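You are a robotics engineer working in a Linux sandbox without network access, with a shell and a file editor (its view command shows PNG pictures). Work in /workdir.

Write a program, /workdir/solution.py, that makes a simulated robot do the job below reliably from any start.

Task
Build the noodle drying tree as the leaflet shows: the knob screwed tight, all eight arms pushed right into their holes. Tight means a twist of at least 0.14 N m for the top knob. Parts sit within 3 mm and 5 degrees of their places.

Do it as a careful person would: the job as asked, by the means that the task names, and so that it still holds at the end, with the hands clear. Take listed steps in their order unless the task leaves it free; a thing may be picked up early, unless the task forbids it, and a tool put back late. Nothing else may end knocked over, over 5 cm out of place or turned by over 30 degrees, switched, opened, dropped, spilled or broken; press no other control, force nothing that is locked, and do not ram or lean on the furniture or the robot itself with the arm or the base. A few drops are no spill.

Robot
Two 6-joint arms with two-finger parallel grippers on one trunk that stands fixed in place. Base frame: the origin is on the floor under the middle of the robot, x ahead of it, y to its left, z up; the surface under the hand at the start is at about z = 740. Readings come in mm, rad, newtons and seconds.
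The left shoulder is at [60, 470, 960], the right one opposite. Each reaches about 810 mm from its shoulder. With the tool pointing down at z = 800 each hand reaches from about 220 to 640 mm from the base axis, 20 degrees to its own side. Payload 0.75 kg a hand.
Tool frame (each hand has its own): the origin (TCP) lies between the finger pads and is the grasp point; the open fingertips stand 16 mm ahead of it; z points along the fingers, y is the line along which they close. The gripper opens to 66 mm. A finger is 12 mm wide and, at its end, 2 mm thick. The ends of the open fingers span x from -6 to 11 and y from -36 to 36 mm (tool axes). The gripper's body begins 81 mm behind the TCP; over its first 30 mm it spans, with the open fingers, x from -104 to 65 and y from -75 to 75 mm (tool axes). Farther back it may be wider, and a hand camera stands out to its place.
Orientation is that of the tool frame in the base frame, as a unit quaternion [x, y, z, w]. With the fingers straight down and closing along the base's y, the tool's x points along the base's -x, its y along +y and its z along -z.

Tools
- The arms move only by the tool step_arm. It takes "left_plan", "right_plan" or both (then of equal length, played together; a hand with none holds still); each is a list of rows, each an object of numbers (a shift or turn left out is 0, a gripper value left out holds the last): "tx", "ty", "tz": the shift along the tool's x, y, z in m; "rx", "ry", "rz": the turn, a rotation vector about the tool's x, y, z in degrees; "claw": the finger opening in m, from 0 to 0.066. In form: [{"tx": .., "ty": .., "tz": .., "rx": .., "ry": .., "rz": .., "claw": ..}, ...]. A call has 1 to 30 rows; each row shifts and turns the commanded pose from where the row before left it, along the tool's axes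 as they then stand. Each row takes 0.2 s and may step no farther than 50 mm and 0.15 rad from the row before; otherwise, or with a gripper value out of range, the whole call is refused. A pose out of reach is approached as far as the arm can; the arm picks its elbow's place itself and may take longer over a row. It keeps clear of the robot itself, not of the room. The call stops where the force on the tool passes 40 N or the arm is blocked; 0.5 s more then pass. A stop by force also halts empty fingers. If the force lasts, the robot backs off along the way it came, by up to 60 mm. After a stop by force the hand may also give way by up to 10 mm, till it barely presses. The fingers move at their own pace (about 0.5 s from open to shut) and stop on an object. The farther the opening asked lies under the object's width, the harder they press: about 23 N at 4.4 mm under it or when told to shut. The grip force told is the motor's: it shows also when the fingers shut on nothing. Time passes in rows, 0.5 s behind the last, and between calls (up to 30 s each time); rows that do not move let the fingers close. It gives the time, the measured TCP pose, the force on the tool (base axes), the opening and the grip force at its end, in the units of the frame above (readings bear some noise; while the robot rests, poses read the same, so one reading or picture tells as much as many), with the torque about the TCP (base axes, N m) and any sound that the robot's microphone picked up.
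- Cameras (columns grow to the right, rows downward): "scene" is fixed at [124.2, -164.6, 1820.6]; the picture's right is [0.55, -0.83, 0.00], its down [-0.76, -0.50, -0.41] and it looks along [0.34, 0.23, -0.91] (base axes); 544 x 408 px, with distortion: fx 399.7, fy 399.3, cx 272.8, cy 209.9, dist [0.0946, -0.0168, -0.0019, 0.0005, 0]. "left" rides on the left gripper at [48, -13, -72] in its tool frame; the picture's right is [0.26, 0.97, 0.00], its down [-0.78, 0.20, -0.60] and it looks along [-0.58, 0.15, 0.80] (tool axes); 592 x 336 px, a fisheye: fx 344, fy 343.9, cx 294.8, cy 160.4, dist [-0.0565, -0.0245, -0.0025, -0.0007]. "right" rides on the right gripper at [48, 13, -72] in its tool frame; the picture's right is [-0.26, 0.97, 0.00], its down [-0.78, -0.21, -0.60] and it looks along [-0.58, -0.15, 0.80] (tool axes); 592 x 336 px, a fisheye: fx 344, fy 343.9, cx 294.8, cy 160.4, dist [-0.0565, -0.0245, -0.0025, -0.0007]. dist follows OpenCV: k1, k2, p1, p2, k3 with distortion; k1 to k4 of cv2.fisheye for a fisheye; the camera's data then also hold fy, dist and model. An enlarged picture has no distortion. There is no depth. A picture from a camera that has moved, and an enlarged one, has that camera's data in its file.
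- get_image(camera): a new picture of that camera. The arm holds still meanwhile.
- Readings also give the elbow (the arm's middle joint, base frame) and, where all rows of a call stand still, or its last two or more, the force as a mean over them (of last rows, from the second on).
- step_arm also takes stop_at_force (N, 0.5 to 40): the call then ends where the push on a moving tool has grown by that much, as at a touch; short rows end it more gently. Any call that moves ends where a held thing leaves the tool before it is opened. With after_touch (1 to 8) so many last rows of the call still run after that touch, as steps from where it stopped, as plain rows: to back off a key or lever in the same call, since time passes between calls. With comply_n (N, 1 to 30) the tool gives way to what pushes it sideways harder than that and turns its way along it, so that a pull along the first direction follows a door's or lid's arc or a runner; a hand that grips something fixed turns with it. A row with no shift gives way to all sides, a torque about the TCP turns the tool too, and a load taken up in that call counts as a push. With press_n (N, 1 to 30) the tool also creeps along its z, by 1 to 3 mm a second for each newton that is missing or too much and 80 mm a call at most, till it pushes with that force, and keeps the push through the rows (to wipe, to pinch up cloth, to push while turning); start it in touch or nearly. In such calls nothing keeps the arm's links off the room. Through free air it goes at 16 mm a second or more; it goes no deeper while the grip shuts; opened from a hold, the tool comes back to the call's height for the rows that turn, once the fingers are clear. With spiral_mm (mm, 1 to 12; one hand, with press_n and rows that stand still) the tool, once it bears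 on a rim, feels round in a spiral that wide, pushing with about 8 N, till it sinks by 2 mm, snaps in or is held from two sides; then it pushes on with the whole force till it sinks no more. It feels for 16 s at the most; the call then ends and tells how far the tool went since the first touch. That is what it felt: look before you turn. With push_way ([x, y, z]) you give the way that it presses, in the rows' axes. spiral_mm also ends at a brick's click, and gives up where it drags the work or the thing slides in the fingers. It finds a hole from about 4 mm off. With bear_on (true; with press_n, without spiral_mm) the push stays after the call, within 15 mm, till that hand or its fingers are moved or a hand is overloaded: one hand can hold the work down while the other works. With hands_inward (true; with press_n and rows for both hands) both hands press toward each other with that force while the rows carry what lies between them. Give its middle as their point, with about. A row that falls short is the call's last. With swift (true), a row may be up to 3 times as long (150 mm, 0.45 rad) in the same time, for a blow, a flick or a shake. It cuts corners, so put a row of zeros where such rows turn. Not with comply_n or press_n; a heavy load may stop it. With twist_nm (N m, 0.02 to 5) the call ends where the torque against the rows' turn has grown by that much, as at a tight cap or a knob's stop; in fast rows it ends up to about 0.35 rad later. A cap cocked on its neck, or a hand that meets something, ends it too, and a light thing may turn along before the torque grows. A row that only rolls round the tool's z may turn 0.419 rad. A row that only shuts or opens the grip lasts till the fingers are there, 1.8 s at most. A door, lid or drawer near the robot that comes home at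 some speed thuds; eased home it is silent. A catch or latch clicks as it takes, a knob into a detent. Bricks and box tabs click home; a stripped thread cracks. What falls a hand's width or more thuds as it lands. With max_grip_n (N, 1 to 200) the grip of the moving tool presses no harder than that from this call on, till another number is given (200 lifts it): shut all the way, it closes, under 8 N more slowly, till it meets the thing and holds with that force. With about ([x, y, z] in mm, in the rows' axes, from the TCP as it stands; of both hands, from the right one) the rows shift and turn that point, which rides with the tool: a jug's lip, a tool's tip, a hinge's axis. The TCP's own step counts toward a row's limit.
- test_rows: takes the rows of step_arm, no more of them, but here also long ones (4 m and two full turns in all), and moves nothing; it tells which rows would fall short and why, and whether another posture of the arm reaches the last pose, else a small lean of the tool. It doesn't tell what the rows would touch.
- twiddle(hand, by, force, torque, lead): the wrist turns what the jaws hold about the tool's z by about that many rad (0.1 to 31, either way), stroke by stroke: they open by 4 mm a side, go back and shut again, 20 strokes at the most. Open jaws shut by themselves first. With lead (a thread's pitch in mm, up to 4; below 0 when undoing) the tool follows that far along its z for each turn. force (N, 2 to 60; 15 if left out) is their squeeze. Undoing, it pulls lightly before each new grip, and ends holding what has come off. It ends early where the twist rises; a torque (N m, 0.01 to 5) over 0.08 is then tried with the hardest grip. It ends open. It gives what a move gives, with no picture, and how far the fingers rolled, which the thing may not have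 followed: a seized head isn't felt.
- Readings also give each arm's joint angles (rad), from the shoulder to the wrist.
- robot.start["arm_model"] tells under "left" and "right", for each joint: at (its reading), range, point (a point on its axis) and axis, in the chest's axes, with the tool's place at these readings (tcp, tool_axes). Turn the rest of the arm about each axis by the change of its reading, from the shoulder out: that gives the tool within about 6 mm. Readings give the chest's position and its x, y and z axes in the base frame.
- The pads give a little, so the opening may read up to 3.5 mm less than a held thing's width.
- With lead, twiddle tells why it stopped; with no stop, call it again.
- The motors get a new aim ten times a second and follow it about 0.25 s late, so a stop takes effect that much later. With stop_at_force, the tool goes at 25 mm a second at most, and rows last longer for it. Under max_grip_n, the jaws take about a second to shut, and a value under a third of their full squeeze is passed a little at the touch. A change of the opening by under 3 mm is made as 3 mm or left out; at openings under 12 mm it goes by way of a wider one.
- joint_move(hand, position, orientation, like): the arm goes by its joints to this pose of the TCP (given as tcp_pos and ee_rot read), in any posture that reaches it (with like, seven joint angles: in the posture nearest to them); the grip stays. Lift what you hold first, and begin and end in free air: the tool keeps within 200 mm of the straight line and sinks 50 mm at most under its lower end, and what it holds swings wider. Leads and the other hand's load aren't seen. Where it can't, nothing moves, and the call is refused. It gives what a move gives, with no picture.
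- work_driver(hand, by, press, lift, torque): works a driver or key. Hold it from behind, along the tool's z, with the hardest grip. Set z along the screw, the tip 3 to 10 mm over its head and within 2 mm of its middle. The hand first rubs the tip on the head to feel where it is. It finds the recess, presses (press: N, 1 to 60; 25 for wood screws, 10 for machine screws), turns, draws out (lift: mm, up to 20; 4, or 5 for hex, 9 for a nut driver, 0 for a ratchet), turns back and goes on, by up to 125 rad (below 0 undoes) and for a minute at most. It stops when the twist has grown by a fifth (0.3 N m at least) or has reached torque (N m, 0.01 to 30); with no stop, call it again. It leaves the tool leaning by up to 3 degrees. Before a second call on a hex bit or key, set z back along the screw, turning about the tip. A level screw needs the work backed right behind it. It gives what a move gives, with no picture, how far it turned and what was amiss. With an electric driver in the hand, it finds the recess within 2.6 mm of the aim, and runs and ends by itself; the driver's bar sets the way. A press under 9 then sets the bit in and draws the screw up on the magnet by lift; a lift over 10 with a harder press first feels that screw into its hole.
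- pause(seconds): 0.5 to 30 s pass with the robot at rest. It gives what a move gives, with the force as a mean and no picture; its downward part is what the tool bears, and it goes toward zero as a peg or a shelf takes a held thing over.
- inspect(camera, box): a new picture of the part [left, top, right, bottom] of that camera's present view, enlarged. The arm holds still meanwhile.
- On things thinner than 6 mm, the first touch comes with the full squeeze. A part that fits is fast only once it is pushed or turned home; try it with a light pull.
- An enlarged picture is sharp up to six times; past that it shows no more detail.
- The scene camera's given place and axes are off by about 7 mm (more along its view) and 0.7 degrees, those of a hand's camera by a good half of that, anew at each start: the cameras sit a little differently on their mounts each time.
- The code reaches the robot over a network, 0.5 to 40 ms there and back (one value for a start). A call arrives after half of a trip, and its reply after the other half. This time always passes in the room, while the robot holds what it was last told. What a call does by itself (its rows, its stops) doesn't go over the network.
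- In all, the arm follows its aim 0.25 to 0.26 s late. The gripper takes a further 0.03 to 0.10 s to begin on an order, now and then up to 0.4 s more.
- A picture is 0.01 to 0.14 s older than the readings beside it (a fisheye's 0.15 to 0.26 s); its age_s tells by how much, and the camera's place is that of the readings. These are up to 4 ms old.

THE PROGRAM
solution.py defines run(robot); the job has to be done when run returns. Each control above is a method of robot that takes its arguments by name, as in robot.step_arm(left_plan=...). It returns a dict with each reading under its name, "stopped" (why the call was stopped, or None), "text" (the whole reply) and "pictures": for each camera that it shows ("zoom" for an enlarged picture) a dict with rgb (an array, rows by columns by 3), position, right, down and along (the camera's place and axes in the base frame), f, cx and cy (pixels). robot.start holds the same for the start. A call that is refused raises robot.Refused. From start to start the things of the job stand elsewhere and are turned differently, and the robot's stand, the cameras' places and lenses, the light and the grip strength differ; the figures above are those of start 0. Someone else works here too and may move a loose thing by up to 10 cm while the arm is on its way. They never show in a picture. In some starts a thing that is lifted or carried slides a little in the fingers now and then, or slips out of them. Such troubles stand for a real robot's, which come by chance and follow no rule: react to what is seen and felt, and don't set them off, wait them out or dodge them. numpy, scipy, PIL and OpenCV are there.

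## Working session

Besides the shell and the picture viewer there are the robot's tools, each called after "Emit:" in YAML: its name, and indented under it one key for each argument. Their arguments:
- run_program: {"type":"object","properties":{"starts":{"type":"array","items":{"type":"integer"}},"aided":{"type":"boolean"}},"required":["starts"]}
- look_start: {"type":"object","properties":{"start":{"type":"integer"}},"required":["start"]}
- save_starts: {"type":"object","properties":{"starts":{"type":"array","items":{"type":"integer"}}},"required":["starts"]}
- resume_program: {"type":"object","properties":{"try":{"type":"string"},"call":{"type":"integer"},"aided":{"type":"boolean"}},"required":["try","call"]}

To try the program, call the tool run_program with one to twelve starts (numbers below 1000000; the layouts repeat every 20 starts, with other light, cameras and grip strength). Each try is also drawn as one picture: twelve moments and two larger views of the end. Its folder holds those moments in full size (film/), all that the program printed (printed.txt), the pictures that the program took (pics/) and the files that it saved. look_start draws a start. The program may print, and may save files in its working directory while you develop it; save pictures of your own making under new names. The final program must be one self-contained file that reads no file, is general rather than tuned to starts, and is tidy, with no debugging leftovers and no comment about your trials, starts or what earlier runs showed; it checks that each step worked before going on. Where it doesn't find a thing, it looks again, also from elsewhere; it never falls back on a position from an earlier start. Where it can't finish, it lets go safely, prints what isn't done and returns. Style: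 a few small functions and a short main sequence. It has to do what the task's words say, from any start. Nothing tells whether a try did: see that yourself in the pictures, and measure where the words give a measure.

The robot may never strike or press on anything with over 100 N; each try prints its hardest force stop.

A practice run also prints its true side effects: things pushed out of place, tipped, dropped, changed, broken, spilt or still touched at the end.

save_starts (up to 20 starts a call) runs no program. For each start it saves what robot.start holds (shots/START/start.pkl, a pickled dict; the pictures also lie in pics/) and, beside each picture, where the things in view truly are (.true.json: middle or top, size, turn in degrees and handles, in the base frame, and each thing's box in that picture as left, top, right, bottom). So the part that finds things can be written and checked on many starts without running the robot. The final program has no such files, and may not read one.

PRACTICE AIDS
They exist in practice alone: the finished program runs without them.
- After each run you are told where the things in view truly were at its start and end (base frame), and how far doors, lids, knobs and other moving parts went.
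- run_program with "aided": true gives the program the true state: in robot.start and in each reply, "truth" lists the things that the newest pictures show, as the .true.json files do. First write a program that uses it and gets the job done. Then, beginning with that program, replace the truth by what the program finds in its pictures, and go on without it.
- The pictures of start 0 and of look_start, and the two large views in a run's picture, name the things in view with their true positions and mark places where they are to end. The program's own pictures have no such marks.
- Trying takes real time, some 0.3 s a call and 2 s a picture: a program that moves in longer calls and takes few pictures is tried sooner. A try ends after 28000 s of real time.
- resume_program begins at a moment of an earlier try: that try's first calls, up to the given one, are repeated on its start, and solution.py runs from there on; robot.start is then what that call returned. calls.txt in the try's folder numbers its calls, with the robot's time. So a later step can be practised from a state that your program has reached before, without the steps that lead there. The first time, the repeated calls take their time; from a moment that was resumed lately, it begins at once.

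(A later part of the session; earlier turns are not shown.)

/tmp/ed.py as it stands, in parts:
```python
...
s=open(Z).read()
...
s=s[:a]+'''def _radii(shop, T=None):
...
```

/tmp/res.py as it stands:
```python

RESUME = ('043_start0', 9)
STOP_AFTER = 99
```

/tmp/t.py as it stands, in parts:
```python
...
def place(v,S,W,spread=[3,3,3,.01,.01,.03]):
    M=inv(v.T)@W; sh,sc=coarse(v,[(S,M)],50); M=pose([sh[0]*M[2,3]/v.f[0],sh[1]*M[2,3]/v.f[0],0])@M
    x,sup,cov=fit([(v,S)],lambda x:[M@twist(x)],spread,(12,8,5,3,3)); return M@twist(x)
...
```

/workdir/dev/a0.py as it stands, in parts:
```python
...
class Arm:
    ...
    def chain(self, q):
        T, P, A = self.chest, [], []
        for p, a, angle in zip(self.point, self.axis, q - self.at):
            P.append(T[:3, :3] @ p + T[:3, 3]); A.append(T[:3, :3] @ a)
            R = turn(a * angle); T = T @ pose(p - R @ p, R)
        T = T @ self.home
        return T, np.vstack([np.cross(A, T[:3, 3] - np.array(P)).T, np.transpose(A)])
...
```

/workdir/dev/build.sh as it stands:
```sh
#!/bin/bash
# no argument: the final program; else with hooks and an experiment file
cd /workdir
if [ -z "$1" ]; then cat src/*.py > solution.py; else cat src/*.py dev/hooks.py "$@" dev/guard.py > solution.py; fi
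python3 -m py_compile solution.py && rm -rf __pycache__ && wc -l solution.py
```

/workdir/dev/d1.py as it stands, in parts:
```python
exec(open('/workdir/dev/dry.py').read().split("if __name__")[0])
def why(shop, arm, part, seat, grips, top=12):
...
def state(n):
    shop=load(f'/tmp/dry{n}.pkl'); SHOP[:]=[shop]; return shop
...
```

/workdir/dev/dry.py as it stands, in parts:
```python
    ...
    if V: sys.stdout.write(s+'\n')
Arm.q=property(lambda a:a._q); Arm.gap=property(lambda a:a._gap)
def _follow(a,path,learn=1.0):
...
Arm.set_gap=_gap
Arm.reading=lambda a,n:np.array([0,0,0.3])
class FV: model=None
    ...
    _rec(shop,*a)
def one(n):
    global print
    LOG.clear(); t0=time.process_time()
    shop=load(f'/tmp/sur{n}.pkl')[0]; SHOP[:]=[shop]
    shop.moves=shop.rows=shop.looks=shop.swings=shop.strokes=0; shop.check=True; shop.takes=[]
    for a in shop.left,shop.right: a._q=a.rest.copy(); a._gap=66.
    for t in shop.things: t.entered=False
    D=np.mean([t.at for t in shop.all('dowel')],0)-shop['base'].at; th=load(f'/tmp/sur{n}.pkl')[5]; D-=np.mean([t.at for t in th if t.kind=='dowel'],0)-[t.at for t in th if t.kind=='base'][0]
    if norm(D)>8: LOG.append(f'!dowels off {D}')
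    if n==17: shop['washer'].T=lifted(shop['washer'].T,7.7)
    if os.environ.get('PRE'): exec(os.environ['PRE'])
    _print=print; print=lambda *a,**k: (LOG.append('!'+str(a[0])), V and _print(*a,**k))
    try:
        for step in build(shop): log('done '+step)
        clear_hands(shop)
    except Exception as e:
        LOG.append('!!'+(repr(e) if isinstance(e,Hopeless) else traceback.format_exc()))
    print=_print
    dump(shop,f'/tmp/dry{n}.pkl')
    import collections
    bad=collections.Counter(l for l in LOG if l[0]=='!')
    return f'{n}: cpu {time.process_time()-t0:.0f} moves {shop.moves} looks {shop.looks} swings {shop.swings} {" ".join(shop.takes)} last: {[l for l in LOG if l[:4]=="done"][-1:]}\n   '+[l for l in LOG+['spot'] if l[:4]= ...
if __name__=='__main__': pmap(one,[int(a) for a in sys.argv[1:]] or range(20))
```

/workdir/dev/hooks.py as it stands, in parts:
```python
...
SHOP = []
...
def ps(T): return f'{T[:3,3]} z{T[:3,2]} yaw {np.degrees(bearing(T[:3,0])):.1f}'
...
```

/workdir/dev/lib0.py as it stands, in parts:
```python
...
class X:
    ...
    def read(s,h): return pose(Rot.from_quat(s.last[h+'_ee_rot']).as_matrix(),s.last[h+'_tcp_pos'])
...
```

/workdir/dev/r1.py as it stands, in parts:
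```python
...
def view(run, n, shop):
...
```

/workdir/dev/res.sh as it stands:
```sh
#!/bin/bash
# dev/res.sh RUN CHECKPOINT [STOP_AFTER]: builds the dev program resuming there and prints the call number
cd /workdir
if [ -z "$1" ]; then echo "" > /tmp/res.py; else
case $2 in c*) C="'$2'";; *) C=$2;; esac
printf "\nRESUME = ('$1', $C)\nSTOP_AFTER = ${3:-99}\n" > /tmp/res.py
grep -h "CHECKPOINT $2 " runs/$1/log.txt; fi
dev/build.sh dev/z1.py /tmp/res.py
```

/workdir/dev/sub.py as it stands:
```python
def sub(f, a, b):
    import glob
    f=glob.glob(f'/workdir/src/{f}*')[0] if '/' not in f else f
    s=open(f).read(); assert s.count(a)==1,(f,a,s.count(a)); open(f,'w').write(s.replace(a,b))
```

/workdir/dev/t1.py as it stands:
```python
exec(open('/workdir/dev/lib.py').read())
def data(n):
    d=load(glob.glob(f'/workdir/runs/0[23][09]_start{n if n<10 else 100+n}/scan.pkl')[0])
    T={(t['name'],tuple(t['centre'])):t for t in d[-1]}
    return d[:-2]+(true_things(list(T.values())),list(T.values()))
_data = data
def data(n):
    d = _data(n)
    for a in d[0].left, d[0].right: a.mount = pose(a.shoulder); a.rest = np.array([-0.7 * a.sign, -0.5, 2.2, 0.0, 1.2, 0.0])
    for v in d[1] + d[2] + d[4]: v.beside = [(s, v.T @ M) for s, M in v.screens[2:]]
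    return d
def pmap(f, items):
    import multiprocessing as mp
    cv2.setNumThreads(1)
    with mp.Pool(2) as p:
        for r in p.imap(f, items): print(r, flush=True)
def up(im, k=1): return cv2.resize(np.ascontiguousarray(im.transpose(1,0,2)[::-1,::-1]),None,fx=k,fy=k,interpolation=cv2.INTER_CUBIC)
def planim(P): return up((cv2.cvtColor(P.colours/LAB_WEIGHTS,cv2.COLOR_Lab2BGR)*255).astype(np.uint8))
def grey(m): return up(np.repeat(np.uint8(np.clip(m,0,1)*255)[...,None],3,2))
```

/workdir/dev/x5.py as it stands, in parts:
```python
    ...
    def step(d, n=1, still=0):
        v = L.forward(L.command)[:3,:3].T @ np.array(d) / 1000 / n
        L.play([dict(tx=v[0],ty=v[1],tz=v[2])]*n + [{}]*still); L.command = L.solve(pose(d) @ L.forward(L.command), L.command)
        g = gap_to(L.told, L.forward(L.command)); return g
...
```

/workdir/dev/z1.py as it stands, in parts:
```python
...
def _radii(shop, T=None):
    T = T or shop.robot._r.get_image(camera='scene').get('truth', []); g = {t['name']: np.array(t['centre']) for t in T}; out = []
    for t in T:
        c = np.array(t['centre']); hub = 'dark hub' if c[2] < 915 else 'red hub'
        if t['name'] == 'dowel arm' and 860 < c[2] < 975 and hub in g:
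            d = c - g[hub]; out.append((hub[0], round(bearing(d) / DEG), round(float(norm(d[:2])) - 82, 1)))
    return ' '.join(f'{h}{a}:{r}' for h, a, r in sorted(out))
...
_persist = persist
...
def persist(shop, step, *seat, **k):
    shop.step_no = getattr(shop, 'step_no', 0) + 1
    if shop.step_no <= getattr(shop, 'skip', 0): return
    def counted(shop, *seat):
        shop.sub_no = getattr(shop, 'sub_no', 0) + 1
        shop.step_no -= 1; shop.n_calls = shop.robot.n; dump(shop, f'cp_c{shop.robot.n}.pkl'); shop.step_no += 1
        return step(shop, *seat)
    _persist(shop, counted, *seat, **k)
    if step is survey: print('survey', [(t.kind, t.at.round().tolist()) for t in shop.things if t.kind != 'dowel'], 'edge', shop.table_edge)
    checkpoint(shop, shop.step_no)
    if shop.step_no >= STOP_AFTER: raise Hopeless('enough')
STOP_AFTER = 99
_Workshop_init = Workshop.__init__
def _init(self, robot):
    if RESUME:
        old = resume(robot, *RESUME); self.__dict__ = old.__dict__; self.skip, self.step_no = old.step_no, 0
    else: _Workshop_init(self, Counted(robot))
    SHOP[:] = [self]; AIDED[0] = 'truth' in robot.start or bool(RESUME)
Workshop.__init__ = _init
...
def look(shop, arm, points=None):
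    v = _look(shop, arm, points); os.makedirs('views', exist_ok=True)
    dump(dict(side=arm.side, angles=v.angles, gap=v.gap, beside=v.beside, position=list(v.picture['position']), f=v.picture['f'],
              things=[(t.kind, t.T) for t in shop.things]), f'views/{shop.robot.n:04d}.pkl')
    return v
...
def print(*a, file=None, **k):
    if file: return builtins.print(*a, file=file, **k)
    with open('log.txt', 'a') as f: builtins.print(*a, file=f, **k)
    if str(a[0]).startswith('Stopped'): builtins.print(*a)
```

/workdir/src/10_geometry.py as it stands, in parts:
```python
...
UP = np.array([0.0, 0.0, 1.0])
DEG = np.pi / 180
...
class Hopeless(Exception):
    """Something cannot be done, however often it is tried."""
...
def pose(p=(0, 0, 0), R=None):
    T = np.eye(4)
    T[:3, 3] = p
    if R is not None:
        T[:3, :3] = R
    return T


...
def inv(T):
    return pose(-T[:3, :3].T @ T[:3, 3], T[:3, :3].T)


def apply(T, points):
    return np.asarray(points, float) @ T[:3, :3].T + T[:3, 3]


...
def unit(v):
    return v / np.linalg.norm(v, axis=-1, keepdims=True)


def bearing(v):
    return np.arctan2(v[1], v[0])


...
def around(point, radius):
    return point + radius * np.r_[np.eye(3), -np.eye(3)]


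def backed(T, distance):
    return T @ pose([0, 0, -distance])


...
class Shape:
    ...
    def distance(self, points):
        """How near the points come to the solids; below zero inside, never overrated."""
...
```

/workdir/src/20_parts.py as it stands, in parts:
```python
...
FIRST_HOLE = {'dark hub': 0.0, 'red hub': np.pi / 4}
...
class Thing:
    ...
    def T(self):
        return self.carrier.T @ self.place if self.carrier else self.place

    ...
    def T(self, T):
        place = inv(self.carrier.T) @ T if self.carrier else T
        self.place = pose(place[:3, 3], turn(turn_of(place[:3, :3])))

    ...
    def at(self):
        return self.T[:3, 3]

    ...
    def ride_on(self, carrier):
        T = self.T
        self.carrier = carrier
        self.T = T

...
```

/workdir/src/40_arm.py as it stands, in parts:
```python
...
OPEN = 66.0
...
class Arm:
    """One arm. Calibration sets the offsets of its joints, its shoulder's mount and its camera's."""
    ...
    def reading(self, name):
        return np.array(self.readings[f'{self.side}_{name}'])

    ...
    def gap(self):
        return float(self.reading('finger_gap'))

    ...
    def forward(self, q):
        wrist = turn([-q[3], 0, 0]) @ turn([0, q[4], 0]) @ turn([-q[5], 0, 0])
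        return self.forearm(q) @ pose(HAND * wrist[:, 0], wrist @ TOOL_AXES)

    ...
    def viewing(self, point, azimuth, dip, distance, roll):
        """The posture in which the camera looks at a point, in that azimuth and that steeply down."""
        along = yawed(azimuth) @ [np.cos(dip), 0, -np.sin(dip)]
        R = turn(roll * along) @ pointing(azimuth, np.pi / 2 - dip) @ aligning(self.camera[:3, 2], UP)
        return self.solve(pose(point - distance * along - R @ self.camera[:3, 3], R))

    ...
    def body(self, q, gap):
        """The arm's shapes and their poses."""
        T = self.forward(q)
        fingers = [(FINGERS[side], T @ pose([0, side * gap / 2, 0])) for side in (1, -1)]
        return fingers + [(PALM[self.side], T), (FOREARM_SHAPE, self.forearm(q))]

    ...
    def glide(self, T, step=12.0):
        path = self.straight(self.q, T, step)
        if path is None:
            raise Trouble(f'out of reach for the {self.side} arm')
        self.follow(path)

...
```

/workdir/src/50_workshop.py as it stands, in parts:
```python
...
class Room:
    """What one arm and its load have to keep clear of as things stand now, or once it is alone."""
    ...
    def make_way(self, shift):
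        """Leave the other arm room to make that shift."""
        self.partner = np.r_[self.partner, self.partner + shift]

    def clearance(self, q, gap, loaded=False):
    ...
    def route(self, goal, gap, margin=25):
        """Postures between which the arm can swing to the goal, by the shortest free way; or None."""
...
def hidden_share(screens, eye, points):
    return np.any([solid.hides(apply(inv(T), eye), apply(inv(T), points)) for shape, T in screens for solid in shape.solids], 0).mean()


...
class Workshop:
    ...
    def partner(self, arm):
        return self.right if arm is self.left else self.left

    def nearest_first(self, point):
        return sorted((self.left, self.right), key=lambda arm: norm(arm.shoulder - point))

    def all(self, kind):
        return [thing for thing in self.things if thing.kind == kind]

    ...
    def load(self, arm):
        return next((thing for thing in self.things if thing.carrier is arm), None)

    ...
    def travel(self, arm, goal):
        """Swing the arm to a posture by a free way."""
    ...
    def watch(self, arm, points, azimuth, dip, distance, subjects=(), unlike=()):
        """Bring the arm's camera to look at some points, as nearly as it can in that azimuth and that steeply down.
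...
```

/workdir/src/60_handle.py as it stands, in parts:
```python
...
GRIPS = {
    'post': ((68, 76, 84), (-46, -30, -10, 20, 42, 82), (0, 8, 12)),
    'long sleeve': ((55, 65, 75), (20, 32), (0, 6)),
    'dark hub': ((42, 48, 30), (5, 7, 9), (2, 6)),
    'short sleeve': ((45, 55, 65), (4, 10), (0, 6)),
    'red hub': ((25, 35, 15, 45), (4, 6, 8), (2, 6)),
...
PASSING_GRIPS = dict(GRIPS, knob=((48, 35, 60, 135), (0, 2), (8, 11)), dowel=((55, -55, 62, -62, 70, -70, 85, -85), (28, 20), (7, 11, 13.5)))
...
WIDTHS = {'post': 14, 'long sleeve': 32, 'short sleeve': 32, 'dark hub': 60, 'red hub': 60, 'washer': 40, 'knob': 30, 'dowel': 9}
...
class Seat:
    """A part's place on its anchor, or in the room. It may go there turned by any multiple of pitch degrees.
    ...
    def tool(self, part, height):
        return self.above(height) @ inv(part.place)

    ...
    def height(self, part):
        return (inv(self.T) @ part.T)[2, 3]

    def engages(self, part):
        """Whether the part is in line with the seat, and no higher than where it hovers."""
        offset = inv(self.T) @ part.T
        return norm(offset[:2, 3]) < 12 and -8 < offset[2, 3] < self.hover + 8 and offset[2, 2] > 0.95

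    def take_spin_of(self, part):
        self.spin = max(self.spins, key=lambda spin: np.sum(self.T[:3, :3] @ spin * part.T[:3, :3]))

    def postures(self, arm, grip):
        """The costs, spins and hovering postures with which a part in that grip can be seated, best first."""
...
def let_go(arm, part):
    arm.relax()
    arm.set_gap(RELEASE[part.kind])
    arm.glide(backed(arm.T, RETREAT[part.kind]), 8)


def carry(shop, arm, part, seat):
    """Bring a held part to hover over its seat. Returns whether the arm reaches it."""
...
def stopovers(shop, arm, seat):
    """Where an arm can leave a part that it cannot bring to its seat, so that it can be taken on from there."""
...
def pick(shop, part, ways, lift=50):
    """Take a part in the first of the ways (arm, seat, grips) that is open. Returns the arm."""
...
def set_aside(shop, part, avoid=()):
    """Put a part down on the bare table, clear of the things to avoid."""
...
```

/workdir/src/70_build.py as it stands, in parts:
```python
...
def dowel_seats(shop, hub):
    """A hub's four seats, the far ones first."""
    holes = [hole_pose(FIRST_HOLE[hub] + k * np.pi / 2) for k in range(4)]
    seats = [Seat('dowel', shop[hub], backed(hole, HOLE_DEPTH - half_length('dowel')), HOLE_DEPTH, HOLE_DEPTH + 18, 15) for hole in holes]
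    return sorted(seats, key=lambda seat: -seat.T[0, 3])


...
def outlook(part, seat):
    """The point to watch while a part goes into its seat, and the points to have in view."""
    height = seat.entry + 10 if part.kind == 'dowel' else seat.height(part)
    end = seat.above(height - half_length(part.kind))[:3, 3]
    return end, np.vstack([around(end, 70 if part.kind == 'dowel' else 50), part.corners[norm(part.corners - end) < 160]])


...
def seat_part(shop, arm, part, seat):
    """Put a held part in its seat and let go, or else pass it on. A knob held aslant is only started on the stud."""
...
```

```bash
cd /workdir; cat > /tmp/w.py <<'E'
exec(open('/workdir/dev/dry.py').read().split("if __name__")[0].replace("Arm.q=property(lambda a:a._q)","_Q=Arm.q; Arm.q=property(lambda a:a._q)").replace("Arm.reading=lambda a,n:np.array([0,0,0.3])",""))
shop=load('/workdir/runs/048_start0/cp_c820.pkl'); SHOP[:]=[shop]
shop.moves=shop.rows=shop.looks=shop.swings=shop.strokes=0; shop.check=True; shop.takes=[]
for a in shop.left,shop.right: a._q=_Q.fget(a); a._gap=float(a.reading('finger_gap'))
part=shop.load(shop.left)
seat=sorted(dowel_seats(shop,'dark hub'),key=lambda s:-s.T[1,3])[0]
carry(shop,shop.left,part,seat)
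print(ps(part.T), shop.left.q, shop.right.q, shop['post'].at)
end,points=outlook(part,seat); print(end)
arm=shop.right; partner=shop.left
room=Room(shop,arm); room.make_way(-40*part.axis)
subjects=[part,*shop.all('post'),shop['base']]
screens = partner.body(partner.q, partner.gap) + [(t.shape, t.T) for t in shop.things if t not in subjects]
spots = [p for p in around(end, 14) if all(shape.distance(apply(inv(T), [p])) > 1 for shape, T in screens)]
print(len(spots))
print('   '+''.join(f'{az:7d}' for az in range(-100,101,12)))
for dip in (5,15,25,35,45,55,65,80):
    row=''
    for az in range(-100,101,12):
        best=None
        for d in (240,290,350):
          for roll in (0,30,-30):
            heading = bearing(end - arm.shoulder) - arm.sign * az * DEG
            q=arm.viewing(end,heading,dip*DEG,d,roll*DEG)
            if q is None or abs(q[4])<0.2: continue
            eye=(arm.forward(q)@arm.camera)[:3,3]
            h=hidden_share(screens+arm.body(q,OPEN)[:2],eye,spots); c=room.clearance(q,OPEN,True)
            if best is None or (c>20,-h)>(best[1]>20,-best[0]): best=(h,c)
        row+='   .   ' if best is None else f' {best[0]:.1f}/{min(best[1],99):2.0f}'[:7].ljust(7)
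    print(f'{dip:3d}',row)
E
python3 /tmp/w.py
```

```text
[444.43 208.62 884.43] z[0.2  0.98 0.  ] yaw -11.1 [0.32 0.4  1.71 0.62 1.05 1.37] [ 0.7 -0.5  2.2  0.   1.2  0. ] [421.1   92.98 862.74]
[428.9  132.18 884.3 ]
5
      -100    -88    -76    -64    -52    -40    -28    -16     -4      8     20     32     44     56     68     80     92
  5    .      .      .    0.0/30 0.0/30 0.0/30 0.4/30 0.4/30 0.8/30 1.0/30 1.0/30 1.0/30 0.8/30 0.6/30   .      .      .   
 15    .      .      .    0.0/30 0.0/30 0.0/30 0.4/30 0.4/30 0.8/30 1.0/30 1.0/30 1.0/30 0.8/30 0.6/30   .      .      .   
 25    .      .      .    0.0/30 0.0/30 0.0/30 0.4/30 0.4/30 0.6/30 1.0/30 1.0/30 1.0/30 0.4/30 0.4/30   .      .      .   
 35    .      .      .    0.0/30 0.0/30 0.0/30 0.2/30 0.4/30 0.8/30 1.0/30 1.0/30 0.8/30 0.6/30   .      .      .      .   
 45    .      .      .      .    0.0/30 0.0/30 0.2/30 0.6/30 0.8/30 1.0/30 1.0/30 1.0/30   .      .      .      .      .   
 55    .      .      .      .      .      .      .      .      .      .      .      .      .      .      .      .      .   
 65    .      .      .      .      .      .      .      .      .      .      .      .      .      .      .      .      .   
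 80    .      .      .      .      .      .      .      .      .      .      .      .      .      .      .      .      .   
```

```bash
cd /workdir; mkdir -p bak/src6; cp src/* bak/src6/; cat > /tmp/e.py <<'E'
import sys; sys.path.insert(0,'dev')
from sub import sub
sub('50','''        for most_hidden, (_, q) in itertools.product((0.3, 0.7), sorted(options, key=lambda option: option[0])):
            eye = (arm.forward(q) @ arm.camera)[:3, 3]
            alike = any(abs(unit(eye - point) @ unit(view.T[:3, 3] - point)) > 0.75 for view in unlike)
            if (not alike and all(hidden_share(screens + arm.body(q, OPEN)[:2], eye, group) < most_hidden for group in spots)
                    and room.clearance(q, gap, True) > 20 and room.route(q, arm.gap)):
                self.travel(arm, q)
''','''        postures = [q for _, q in sorted(options, key=lambda option: option[0])]

        @cache
        def flaws(k):
            eye = (arm.forward(postures[k]) @ arm.camera)[:3, 3]
            alike = max([abs(unit(eye - point) @ unit(view.T[:3, 3] - point)) - 0.68 for view in unlike] + [0])
            hidden = max(hidden_share(screens + arm.body(postures[k], OPEN)[:2], eye, group) for group in spots)
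            return int((hidden + 4 * alike) / 0.34)

        for grade, (k, q) in itertools.product(range(3), enumerate(postures)):
            if flaws(k) == grade and room.clearance(q, gap, True) > 20 and room.route(q, arm.gap):
                self.travel(arm, q)
''')
sub('50','(0, -10, -22, 12, 25), (0, 50, 110)','(0, -10, -22, -35, 12, 25), (0, 50, 110)')
sub('50','''            if q is not None and abs(q[4]) > 0.2:
                options.append((0.5''','''            if q is not None and abs(q[4]) > 0.2 and dip + steeper > -8:
                options.append((0.5''')
E
python3 /tmp/e.py; cat >> /tmp/w.py <<'E'
for a in shop.left,shop.right: pass
views=[]
for azimuth, dip, distance in ((-25, 15, 240), (25, 55, 240)):
    t=time.process_time()
    shop.watch(arm, [end], azimuth, dip, distance, subjects, views); views.append(shop.look(arm))
    d=unit(end-views[-1].T[:3,3]); print('dip',np.degrees(np.arcsin(-d[2])),'az',np.degrees(bearing(d)-bearing(end-arm.shoulder)),time.process_time()-t)
E
dev/build.sh dev/z1.py; python3 /tmp/w.py | tail -3; cat dev/t1.py | head -20; cat dev/lib.py
```

```text
2088 solution.py
 80    .      .      .      .      .      .      .      .      .      .      .      .      .      .      .      .      .   
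dip 15.000000000000012 az -40.00000000000002 0.2635538620000002
dip 20.000000000000004 az 55.00000000000004 0.7095637619999997
exec(open('/workdir/dev/lib.py').read())
def data(n):
    d=load(glob.glob(f'/workdir/runs/0[23][09]_start{n if n<10 else 100+n}/scan.pkl')[0])
    T={(t['name'],tuple(t['centre'])):t for t in d[-1]}
    return d[:-2]+(true_things(list(T.values())),list(T.values()))
_data = data
def data(n):
    d = _data(n)
    for a in d[0].left, d[0].right: a.mount = pose(a.shoulder); a.rest = np.array([-0.7 * a.sign, -0.5, 2.2, 0.0, 1.2, 0.0])
    for v in d[1] + d[2] + d[4]: v.beside = [(s, v.T @ M) for s, M in v.screens[2:]]
    return d
def pmap(f, items):
    import multiprocessing as mp
    cv2.setNumThreads(1)
    with mp.Pool(2) as p:
        for r in p.imap(f, items): print(r, flush=True)
def up(im, k=1): return cv2.resize(np.ascontiguousarray(im.transpose(1,0,2)[::-1,::-1]),None,fx=k,fy=k,interpolation=cv2.INTER_CUBIC)
def planim(P): return up((cv2.cvtColor(P.colours/LAB_WEIGHTS,cv2.COLOR_Lab2BGR)*255).astype(np.uint8))
def grey(m): return up(np.repeat(np.uint8(np.clip(m,0,1)*255)[...,None],3,2))
import glob,sys,pickle,json,os
for _f in sorted(glob.glob('/workdir/src/*.py')): exec(compile(open(_f).read(),_f,'exec'))
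sys.path.insert(0,'/workdir/dev')
from mont import mont
np.set_printoptions(precision=2,suppress=True,linewidth=170)
def shot(n): return pickle.load(open(f'/workdir/shots/{n}/start.pkl','rb'))
def rect(v,x=(150,1000),y=(-700,750),z=740,res=3):
    X,Y=np.meshgrid(np.arange(x[1],x[0],-res),np.arange(y[1],y[0],-res),indexing='ij')
    p=v.pixels_of(np.stack([X,Y,0*X+z],-1)).astype(np.float32)
    im=cv2.remap(v.picture['rgb'][:,:,::-1].copy(),p,None,cv2.INTER_CUBIC)
    for a in range(200,x[1],100):
        for b in range(-700,y[1],100): cv2.circle(im,(int((y[1]-b)/res),int((x[1]-a)/res)),2 if (b==0 or a==500) else 1,(255,0,0),-1)
    return im
exec(compile(open('/workdir/dev/hooks.py').read(),'hooks','exec'))
```

```bash
cd /workdir; grep -h "fit sight" runs/04[23]_start*/log.txt | awk -F'|' '{print $2}' | sort | awk '{print}' | cut -c1-100 | head -120; grep -h "Trying" runs/04[23]_start*/log.txt | sort | uniq -c
```

```text
 dark hub 0.47 d [-0.41  0.09  2.  ] [-0.54 -0.2   0.22]
 dark hub 0.49 d [0.31 0.64 0.54] [-0.12 -0.23  0.53]
 dark hub 0.51 d [-1.15 -0.84  0.83] [-0.28  0.5  -0.  ]
 dark hub 0.52 d [-0.38  0.46  0.54] [ 0.16 -0.15  0.2 ]
 dowel 0.13 d [2.01 5.21 0.08] [ 2.11 -0.86  1.89]
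 dowel 0.15 d [  6.16  11.79 -10.22] [ 6.44 -2.67  4.34]
 dowel 0.20 d [1.   2.38 2.98] [ 2.08 -1.93 -4.09]
 dowel 0.26 d [-3.   -4.02 -3.78] [-2.48  0.98  2.65]
 dowel 0.34 d [ -0.64  -0.04 -14.52] [ 5.3  -2.13  6.49]
 dowel 0.54 d [ 1.4  -0.51  0.44] [-0.88  0.3  -0.97]
 dowel 0.54 d [-5.12 -7.63 -0.58] [-0.86  0.83  3.32]
 dowel 0.62 d [ 0.97  1.06 -1.03] [0.33 1.5  0.85]
 dowel 0.66 d [-2.87 -4.03 -2.89] [-0.56  0.65 -1.26]
 dowel 0.66 d [0.35 0.93 0.08] [ 0.02 -0.   -0.05]
 dowel 0.71 d [ 1.73  0.46 -0.54] [-0.34  0.78 -0.47]
 dowel 0.72 d [-2.24 -0.47 -0.57] [ 0.07 -0.3   1.34]
 dowel 0.73 d [-2.52 -1.41 -1.25] [-0.26  0.56 -2.38]
 dowel 0.74 d [-1.21  0.05 -0.92] [ 0.   -0.53  0.32]
 dowel 0.75 d [ 2.01 -1.84  4.7 ] [-0.04  0.02  1.09]
 dowel 0.77 d [-0.26 -0.68  0.85] [-0.27  0.16 -0.77]
 dowel 0.78 d [ 1.52 -1.69  0.21] [-0.    0.01  0.47]
 dowel 0.78 d [ 3.02  0.6  -3.68] [ 0.31 -2.46 -0.36]
 dowel 0.78 d [1.31 0.94 0.26] [-0.7  -0.08  0.17]
 dowel 0.79 d [ 0.96  1.14 -1.58] [-1.05  0.8   0.29]
 dowel 0.79 d [-0.57  0.42  0.58] [-0.02 -0.03  0.27]
 dowel 0.79 d [0.33 0.15 0.28] [ 0.04  0.05 -0.1 ]
 dowel 0.80 d [ 0.   -0.01  0.93] [ 4.22 -3.13  2.69]
 dowel 0.80 d [-0.11  0.75  0.03] [-0.31 -0.35  0.46]
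 dowel 0.80 d [0.88 1.   0.14] [ 0.33  0.07 -0.51]
 dowel 0.80 d [1.94 0.66 4.97] [-2.84  0.84 -0.01]
 dowel 0.81 d [ 1.02  1.57 -0.16] [ 0.31 -0.1   0.15]
 dowel 0.81 d [-0.52  0.44  0.37] [0.03 0.02 0.23]
 dowel 0.81 d [-0.83 -1.05 -0.33] [-0.04  0.05 -0.58]
 dowel 0.82 d [-0.72  0.63  0.42] [ 0.12  0.18 -0.46]
 dowel 0.82 d [-0.85 -0.27 -0.17] [ 0.11 -0.31 -0.03]
 dowel 0.83 d [ 0.4   0.46 -1.76] [0.25 1.3  0.59]
 dowel 0.84 d [ 1.24 -1.17  0.04] [ 0.09 -0.58 -0.71]
 dowel 0.84 d [-1.92  1.45 -1.29] [-1.23 -0.28 -0.86]
 dowel 0.86 d [ 0.05  0.71 -0.38] [ 0.04  0.01 -0.45]
 dowel 0.86 d [ 0.25  0.52 -0.03] [ 0.11 -0.04  0.14]
 dowel 0.86 d [ 0.68  0.49 -1.12] [-0.29 -0.19  0.29]
 dowel 0.86 d [ 1.41 -1.23 -0.28] [-0.06 -0.02  0.06]
 dowel 0.86 d [-1.38 -0.94 -1.17] [-0.23  0.05  0.7 ]
 dowel 0.87 d [ 1.49  0.82 -0.6 ] [ 0.44 -0.37 -0.15]
 dowel 0.88 d [ 5.17 -0.92 -4.33] [-0.65 -0.46 -0.36]
 dowel 0.89 d [-2.16 -0.15 -0.04] [-0.71  1.65 -1.25]
 dowel 0.90 d [-2.07 -0.61 -0.05] [-0.   -0.    0.38]
 dowel 0.91 d [ 0.38 -0.08 -0.4 ] [ 0.15 -0.03  0.3 ]
 dowel 0.91 d [-0.59 -3.85  2.35] [ 0.01  0.04 -0.09]
 knob 0.27 d [-0.24  0.15 -1.29] [-0. -0.  0.]
 knob 0.38 d [0.96 0.05 0.25] [ 0. -0.  0.]
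 knob 0.42 d [ 0.13 -0.58  0.21] [-0. -0.  0.]
 knob 0.43 d [ 1.4  -2.25  0.72] [-0. -0.  0.]
 knob 0.46 d [ 0.89 -0.15 -0.09] [-0.  0.  0.]
 knob 0.46 d [-0.26  0.1  -1.19] [-0. -0.  0.]
 long sleeve 0.64 d [-0.26  0.14  0.07] [ 0.18 -0.22 -0.02]
 long sleeve 0.73 d [-0.9  -0.4   0.04] [ 0.82 -1.24  0.  ]
 long sleeve 0.76 d [-1.06 -0.71 -0.79] [-0.67  0.21  0.01]
 long sleeve 0.79 d [-0.13  0.06 -0.46] [-0.02 -0.23 -0.  ]
 post 0.52 d [ 1.18  0.16 -1.39] [-0.19 -0.28 -1.69]
 post 0.61 d [ 0.46  0.95 -0.45] [-0.28  0.04 -1.18]
 post 0.62 d [-2.27  0.5  -1.32] [-0.17  0.35  0.8 ]
 post 0.66 d [-0.63  0.53 -0.61] [-0.    0.14 -0.61]
 red hub 0.48 d [-2.38  1.06  1.09] [-0.05  0.83 -0.  ]
 red hub 0.50 d [-0.07  0.94  0.86] [0.04 0.4  0.49]
 red hub 0.52 d [-2.09  0.82  0.05] [0.46 0.11 0.88]
 red hub 0.52 d [0.4  0.07 0.57] [-0.08  0.44  0.34]
 short sleeve 0.55 d [-1.12 -0.2  -1.14] [-0.15  0.25 -0.  ]
 short sleeve 0.60 d [ 0.53 -1.12  0.27] [-0.19  0.12 -0.  ]
 short sleeve 0.64 d [-5.26 -1.76  2.42] [-0.25  1.04 -0.01]
 short sleeve 0.69 d [-0.36  0.47  0.29] [ 0.43 -0.07 -0.  ]
 washer 0.38 d [-0.57 -0.06  0.96] [-0.22  1.35 -0.01]
 washer 0.45 d [-0.3  -0.29  0.99] [-0.63  0.67  0.  ]
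 washer 0.46 d [-0.18  0.92  1.56] [ 0.23  1.01 -0.01]
 washer 0.47 d [0.58 0.44 0.42] [ 0.07  0.19 -0.  ]
     38 Trying again: no hand can take the dowel.
      2 Trying again: no place for the left camera.
      1 Trying again: no place for the right camera.
      5 Trying again: the dowel did not go in.
      2 Trying again: the dowel is no longer where it was.
      5 Trying again: the dowel or the tree is not seen where it should be.
     13 Trying again: the fingers did not close on the dowel.
```

```bash
cd /workdir; cat > /tmp/e.py <<'E'
import sys; sys.path.insert(0,'dev')
from sub import sub
sub('20','''        self.sure, self.entered = sure, False
''','''        self.sure, self.entered, self.attempts = sure, False, 0
''')
sub('55','key=lambda part: (not part.sure, -part.at[1]))','key=lambda part: (part.attempts // 2, not part.sure, -part.at[1]))')
sub('60','''    lying = [Seat(kind, None, pose(point + WIDTHS[kind] / 2 * UP), 0, 25, 45, lying=True) for point in best]
''','''    lying = [Seat(kind, None, pose(point + (WIDTHS[kind] / 2 + drop) * UP), 0, 25, 45, lying=True) for drop in (0, 6, 12) for point in best]
''')
sub('60','''    part.place[1, 3] = 0
''','''    part.place[1, 3], part.attempts = 0, 0
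''')
sub('60','''    arms = shop.nearest_first(part.at)
    direct''','''    arms = shop.nearest_first(part.at)
    part.attempts += 1
    direct''')
sub('70','''    elif isinstance(part.carrier, Arm):
        seat_part(shop, part.carrier, part, seat)
''','''    elif isinstance(part.carrier, Arm):
        part.attempts += 1
        if part.attempts > 3:
            give_up_grip(shop, part, seat)
        else:
            seat_part(shop, part.carrier, part, seat)
''')
sub('70','''def mount(shop, seat):''','''def give_up_grip(shop, part, seat):
    """Leave a held part in its seat if it has gone in some way, else on the table."""
    arm = part.carrier
    if not part.entered or part.kind == 'dowel' and seat.height(part) > 8:
        if part.entered:
            arm.glide(seat.tool(part, seat.hover), 4)
        return set_aside(shop, part)
    part.ride_on(seat.anchor)
    let_go(arm, part)


def mount(shop, seat):''')
sub('70','''    """Repeat a step till it reports that it is done."""
    for _ in range(tries):
        try:
            if step(shop, *seat):
                return
''','''    """Repeat a step till it reports that it is done. Returns whether it did so at once."""
    for k in range(tries):
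        try:
            if step(shop, *seat):
                return k == 0
''')
sub('70','''    for seat in seats:
        persist(shop, mount, seat)
    yield 'last check of the arms'
''','''    for _ in range(4):
        if all([persist(shop, mount, seat) for seat in seats]):
            yield 'last check of the arms'
            return
    raise Hopeless('the arms keep creeping out of their holes')
''')
E
python3 /tmp/e.py
python3 - <<'E'
import re
s=open('/workdir/dev/z1.py').read()
s=s.replace("    if shop.step_no <= getattr(shop, 'skip', 0): return\n","    if shop.step_no <= getattr(shop, 'skip', 0): return True\n")
s=s.replace("    _persist(shop, counted, *seat, **k)\n","    r = _persist(shop, counted, *seat, **k)\n")
s=s.replace("    if shop.step_no >= STOP_AFTER: raise Hopeless('enough')\n","    if shop.step_no >= STOP_AFTER: raise Hopeless('enough')\n    return r\n")
s=s.replace("self.skip, self.step_no = old.step_no, 0\n","self.skip, self.step_no = old.step_no, 0\n        for t in self.things: t.attempts = getattr(t, 'attempts', 0)\n")
open('/workdir/dev/z1.py','w').write(s)
s=open('/workdir/dev/dry.py').read()
s=s.replace("for t in shop.things: t.entered=False","for t in shop.things: t.entered=False; t.attempts=0")
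s=s.replace("def one(n):","""_see=see_in_hub
def see_in_hub(shop,arm,dowel,seat):
    _see(shop,arm,dowel,seat); dowel.seen=getattr(dowel,'seen',0)+1
    if dowel.seen==2 and os.environ.get('REPAIR'): dowel.T=backed(dowel.T,-4)
def one(n):""")
open('/workdir/dev/dry.py','w').write(s)
E
ls /tmp/sur*.pkl | wc -l; time STOP=1 REPAIR=1 python3 dev/dry.py 0 1 2 3
```

```text
20
0: cpu 45 moves 359 looks 145 swings 164 lpo lpo llo lda lsh lre lwa lkn rdo rdo ldo rdo rdo rdo ldo rdo rdo rdo last: ['done arm']
   spot [563.44  56.13 756.  ] -> [413.44  86.13 756.  ] L 522 R 659 []
   1x !Trying again: no hand can take the dowel.
   1x !  at mount>fetch>pick
   1x !!Hopeless('stop')
1: cpu 77 moves 510 looks 237 swings 261 lpo lkn lpo llo lda lsh lre lwa lkn rdo ldo rdo rdo ldo rdo rdo rdo ldo rdo rdo ldo rdo ldo ldo rdo ldo ldo ldo last: ['done last check of the arms']
   spot [557.14 122.33 756.  ] -> [377.14 122.33 756.  ] L 471 R 672 ['knob']
2: cpu 62 moves 482 looks 235 swings 247 lpo rpo llo lda lsh lre lwa lkn rkn rdo rdo ldo rdo rdo rdo rdo rdo rdo rdo ldo rdo rdo rdo rdo ldo rdo last: ['done last check of the arms']
   spot [470.8  -38.22 756.  ] -> [340.8  -48.22 756.  ] L 589 R 507 []
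3: cpu 60 moves 472 looks 230 swings 241 lpo lpo llo lda lsh lre lwa lkn rdo ldo rdo rdo rdo ldo rdo rdo rdo ldo ldo rdo ldo ldo rdo ldo ldo last: ['done last check of the arms']
   spot [438.43  76.74 756.  ] -> [338.43  66.74 756.  ] L 490 R 605 []
   1x !clear left -0.4 in ['pick', 'take', 'take', 'settle']
   1x !clear left -0.9 in ['mount', 'seat_part', 'push_in', 'glide']
real	2m17.658s
user	4m4.386s
sys	0m0.313s
```

```bash
cd /workdir; cat > /tmp/w.py <<'E'
exec(open('/workdir/dev/d1.py').read())
shop=state(0)
part=[t for t in shop.all('dowel') if t.carrier is None][0]
seat=[s for h in FIRST_HOLE for s in dowel_seats(shop,h) if s.engages(part)][0]
print(ps(part.T), seat.anchor.kind)
for arm in shop.left,shop.right:
    why(shop,arm,part,seat,GRIPS['dowel'],8)
E
python3 /tmp/w.py
```

```text
[497.02  66.32 880.13] z[ 0.97 -0.23 -0.05] yaw 77.5 dark hub
left dowel [497.02  66.32 880.13] options 1584 reachable 652
   lean 90 h 50 d 7 az 240 flip 0 clear 4.8 path 3.0 seatings 0 []
   lean 90 h 50 d 14 az 240 flip 0 clear 4.8 path 2.1 seatings 0 []
   lean 90 h 50 d 11 az 240 flip 0 clear 4.8 path 2.1 seatings 0 []
   lean 90 h 50 d 7 az 210 flip 0 clear 4.8 path 2.1 seatings 0 []
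   lean 90 h 50 d 14 az 210 flip 0 clear 4.8 path 2.1 seatings 0 []
   lean 90 h 50 d 11 az 210 flip 0 clear 4.8 path 1.9 seatings 0 []
   lean -75 h 20 d 14 az 330 flip 1 clear -1.8 path 0.3 seatings 0 []
   lean -90 h 50 d 14 az 330 flip 1 clear -1.9 path 1.8 seatings 0 []
right dowel [497.02  66.32 880.13] options 1584 reachable 385
   lean -75 h 35 d 14 az 180 flip 0 clear 3.7 path 4.6 seatings 0 []
   lean 90 h 50 d 7 az 330 flip 0 clear 4.2 path 2.9 seatings 2 [-4.8, -2.8]
   lean -75 h 35 d 11 az 180 flip 0 clear 2.1 path 3.7 seatings 0 []
   lean -75 h 35 d 7 az 180 flip 0 clear 1.9 path 3.7 seatings 0 []
   lean 75 h 20 d 11 az 0 flip 0 clear 3.6 path 1.9 seatings 0 []
   lean 75 h 20 d 14 az 0 flip 0 clear 3.0 path 1.9 seatings 0 []
   lean 90 h 50 d 7 az 0 flip 0 clear 4.2 path 1.9 seatings 2 [-4.8, -2.8]
   lean 75 h 20 d 7 az 0 flip 0 clear 4.1 path 1.7 seatings 0 []
```

```bash
cd /workdir; cat > /tmp/e.py <<'E'
import sys; sys.path.insert(0,'dev')
from sub import sub
sub('60','''    def postures(self, arm, grip):''','''    def rest_of_way(self, part):
        """This seat for a part that engages it already, and keeps its spin."""
        self.take_spin_of(part)
        return Seat(self.kind, self.anchor, self.place @ pose(R=self.spin), self.entry, self.height(part), 360)

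    def postures(self, arm, grip):''')
sub('60','''    direct = ((arm, seat, GRIPS[part.kind]) for arm in arms)
    passing = ((arm, stop, PASSING_GRIPS[part.kind]) for arm in arms for stop in stopovers(shop, arm, seat))
    if seat.engages(part):
        pick(shop, part, direct, lift=0)
    else:
        pick(shop, part, itertools.chain(direct, passing))
''','''    if seat.engages(part):
        return pick(shop, part, ((arm, seat.rest_of_way(part), SECOND_GRIPS[part.kind]) for arm in arms), lift=0)
    direct = ((arm, seat, GRIPS[part.kind]) for arm in arms)
    passing = ((arm, stop, PASSING_GRIPS[part.kind]) for arm in arms for stop in stopovers(shop, arm, seat))
    return pick(shop, part, itertools.chain(direct, passing))
''')
sub('60','''DRAGGING_GRIPS =''','''SECOND_GRIPS = dict(GRIPS, dowel=((60, -60, 45, -45, 75, -75, 30, 90, -90), (35, 20, 50, 61), (7, 11)))
DRAGGING_GRIPS =''')
E
python3 /tmp/e.py; STOP=1 REPAIR=1 nohup python3 dev/dry.py > /tmp/dry.out 2>&1 &
cd /workdir; sleep 1; dev/res.sh 043_start0 9
```

```text
CHECKPOINT 9 at call 713 t=1289 cpu=72
2116 solution.py
```

Emit:
resume_program:
  try: "043_start0"
  call: 713
  aided: true

```text
start 0: the program ran to its end; ended at 2954 s after 988 calls; force stops 0; side effects: none; picture: runs/049_start0/film.png
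truly, at the start (base frame, mm): weighted tree base middle [566.0, 54.0, 756.0], turned -13.0 degrees; square post middle [538.0, 475.0, 765.0], turned -90.0 degrees; long sleeve middle [599.0, 385.0, 798.0], turned 36.0 degrees; dark hub middle [385.0, 378.0, 757.0], turned -66.0 degrees; short sleeve middle [701.0, 406.0, 755.0], turned 93.0 degrees; red hub middle [394.0, 221.0, 758.0], turned 139.0 degrees; thick washer middle [524.0, 355.0, 752.0], turned -26.0 degrees; dowel arm middle [544.0, -85.0, 762.0], turned 1.0 degrees; dowel arm middle [544.0, -120.0, 762.0], turned 1.0 degrees; dowel arm middle [545.0, -155.0, 762.0], turned 1.0 degrees; dowel arm middle [545.0, -190.0, 762.0], turned 1.0 degrees; dowel arm middle [545.0, -225.0, 762.0], turned 1.0 degrees; dowel arm middle [546.0, -260.0, 762.0], turned 1.0 degrees; dowel arm middle [546.0, -295.0, 762.0], turned 1.0 degrees; dowel arm middle [546.0, -330.0, 762.0], turned 1.0 degrees; top knob middle [505.0, 283.0, 762.0], turned -111.0 degrees
truly, at the end (base frame, mm): weighted tree base middle [426.0, 92.0, 756.0], turned -11.0 degrees; long sleeve middle [426.0, 92.0, 822.0], turned 94.0 degrees; dark hub middle [426.0, 93.0, 884.0], turned 169.0 degrees; short sleeve middle [426.0, 93.0, 916.0], turned -70.0 degrees; red hub middle [426.0, 93.0, 948.0], turned -100.0 degrees; thick washer middle [425.0, 93.0, 965.0], turned -126.0 degrees; dowel arm middle [507.0, 77.0, 881.0], turned -11.0 degrees; dowel arm middle [441.0, 173.0, 881.0], turned 80.0 degrees; dowel arm middle [412.0, 12.0, 881.0], turned 80.0 degrees; dowel arm middle [345.0, 105.0, 881.0], turned -8.0 degrees; dowel arm middle [495.0, 138.0, 945.0], turned 33.0 degrees; dowel arm middle [472.0, 24.0, 945.0], turned 124.0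 degrees; dowel arm middle [380.0, 161.0, 945.0], turned 123.0 degrees; dowel arm middle [359.0, 46.0, 945.0], turned 35.0 degrees; top knob middle [426.0, 93.0, 984.0], turned -135.0 degrees
```

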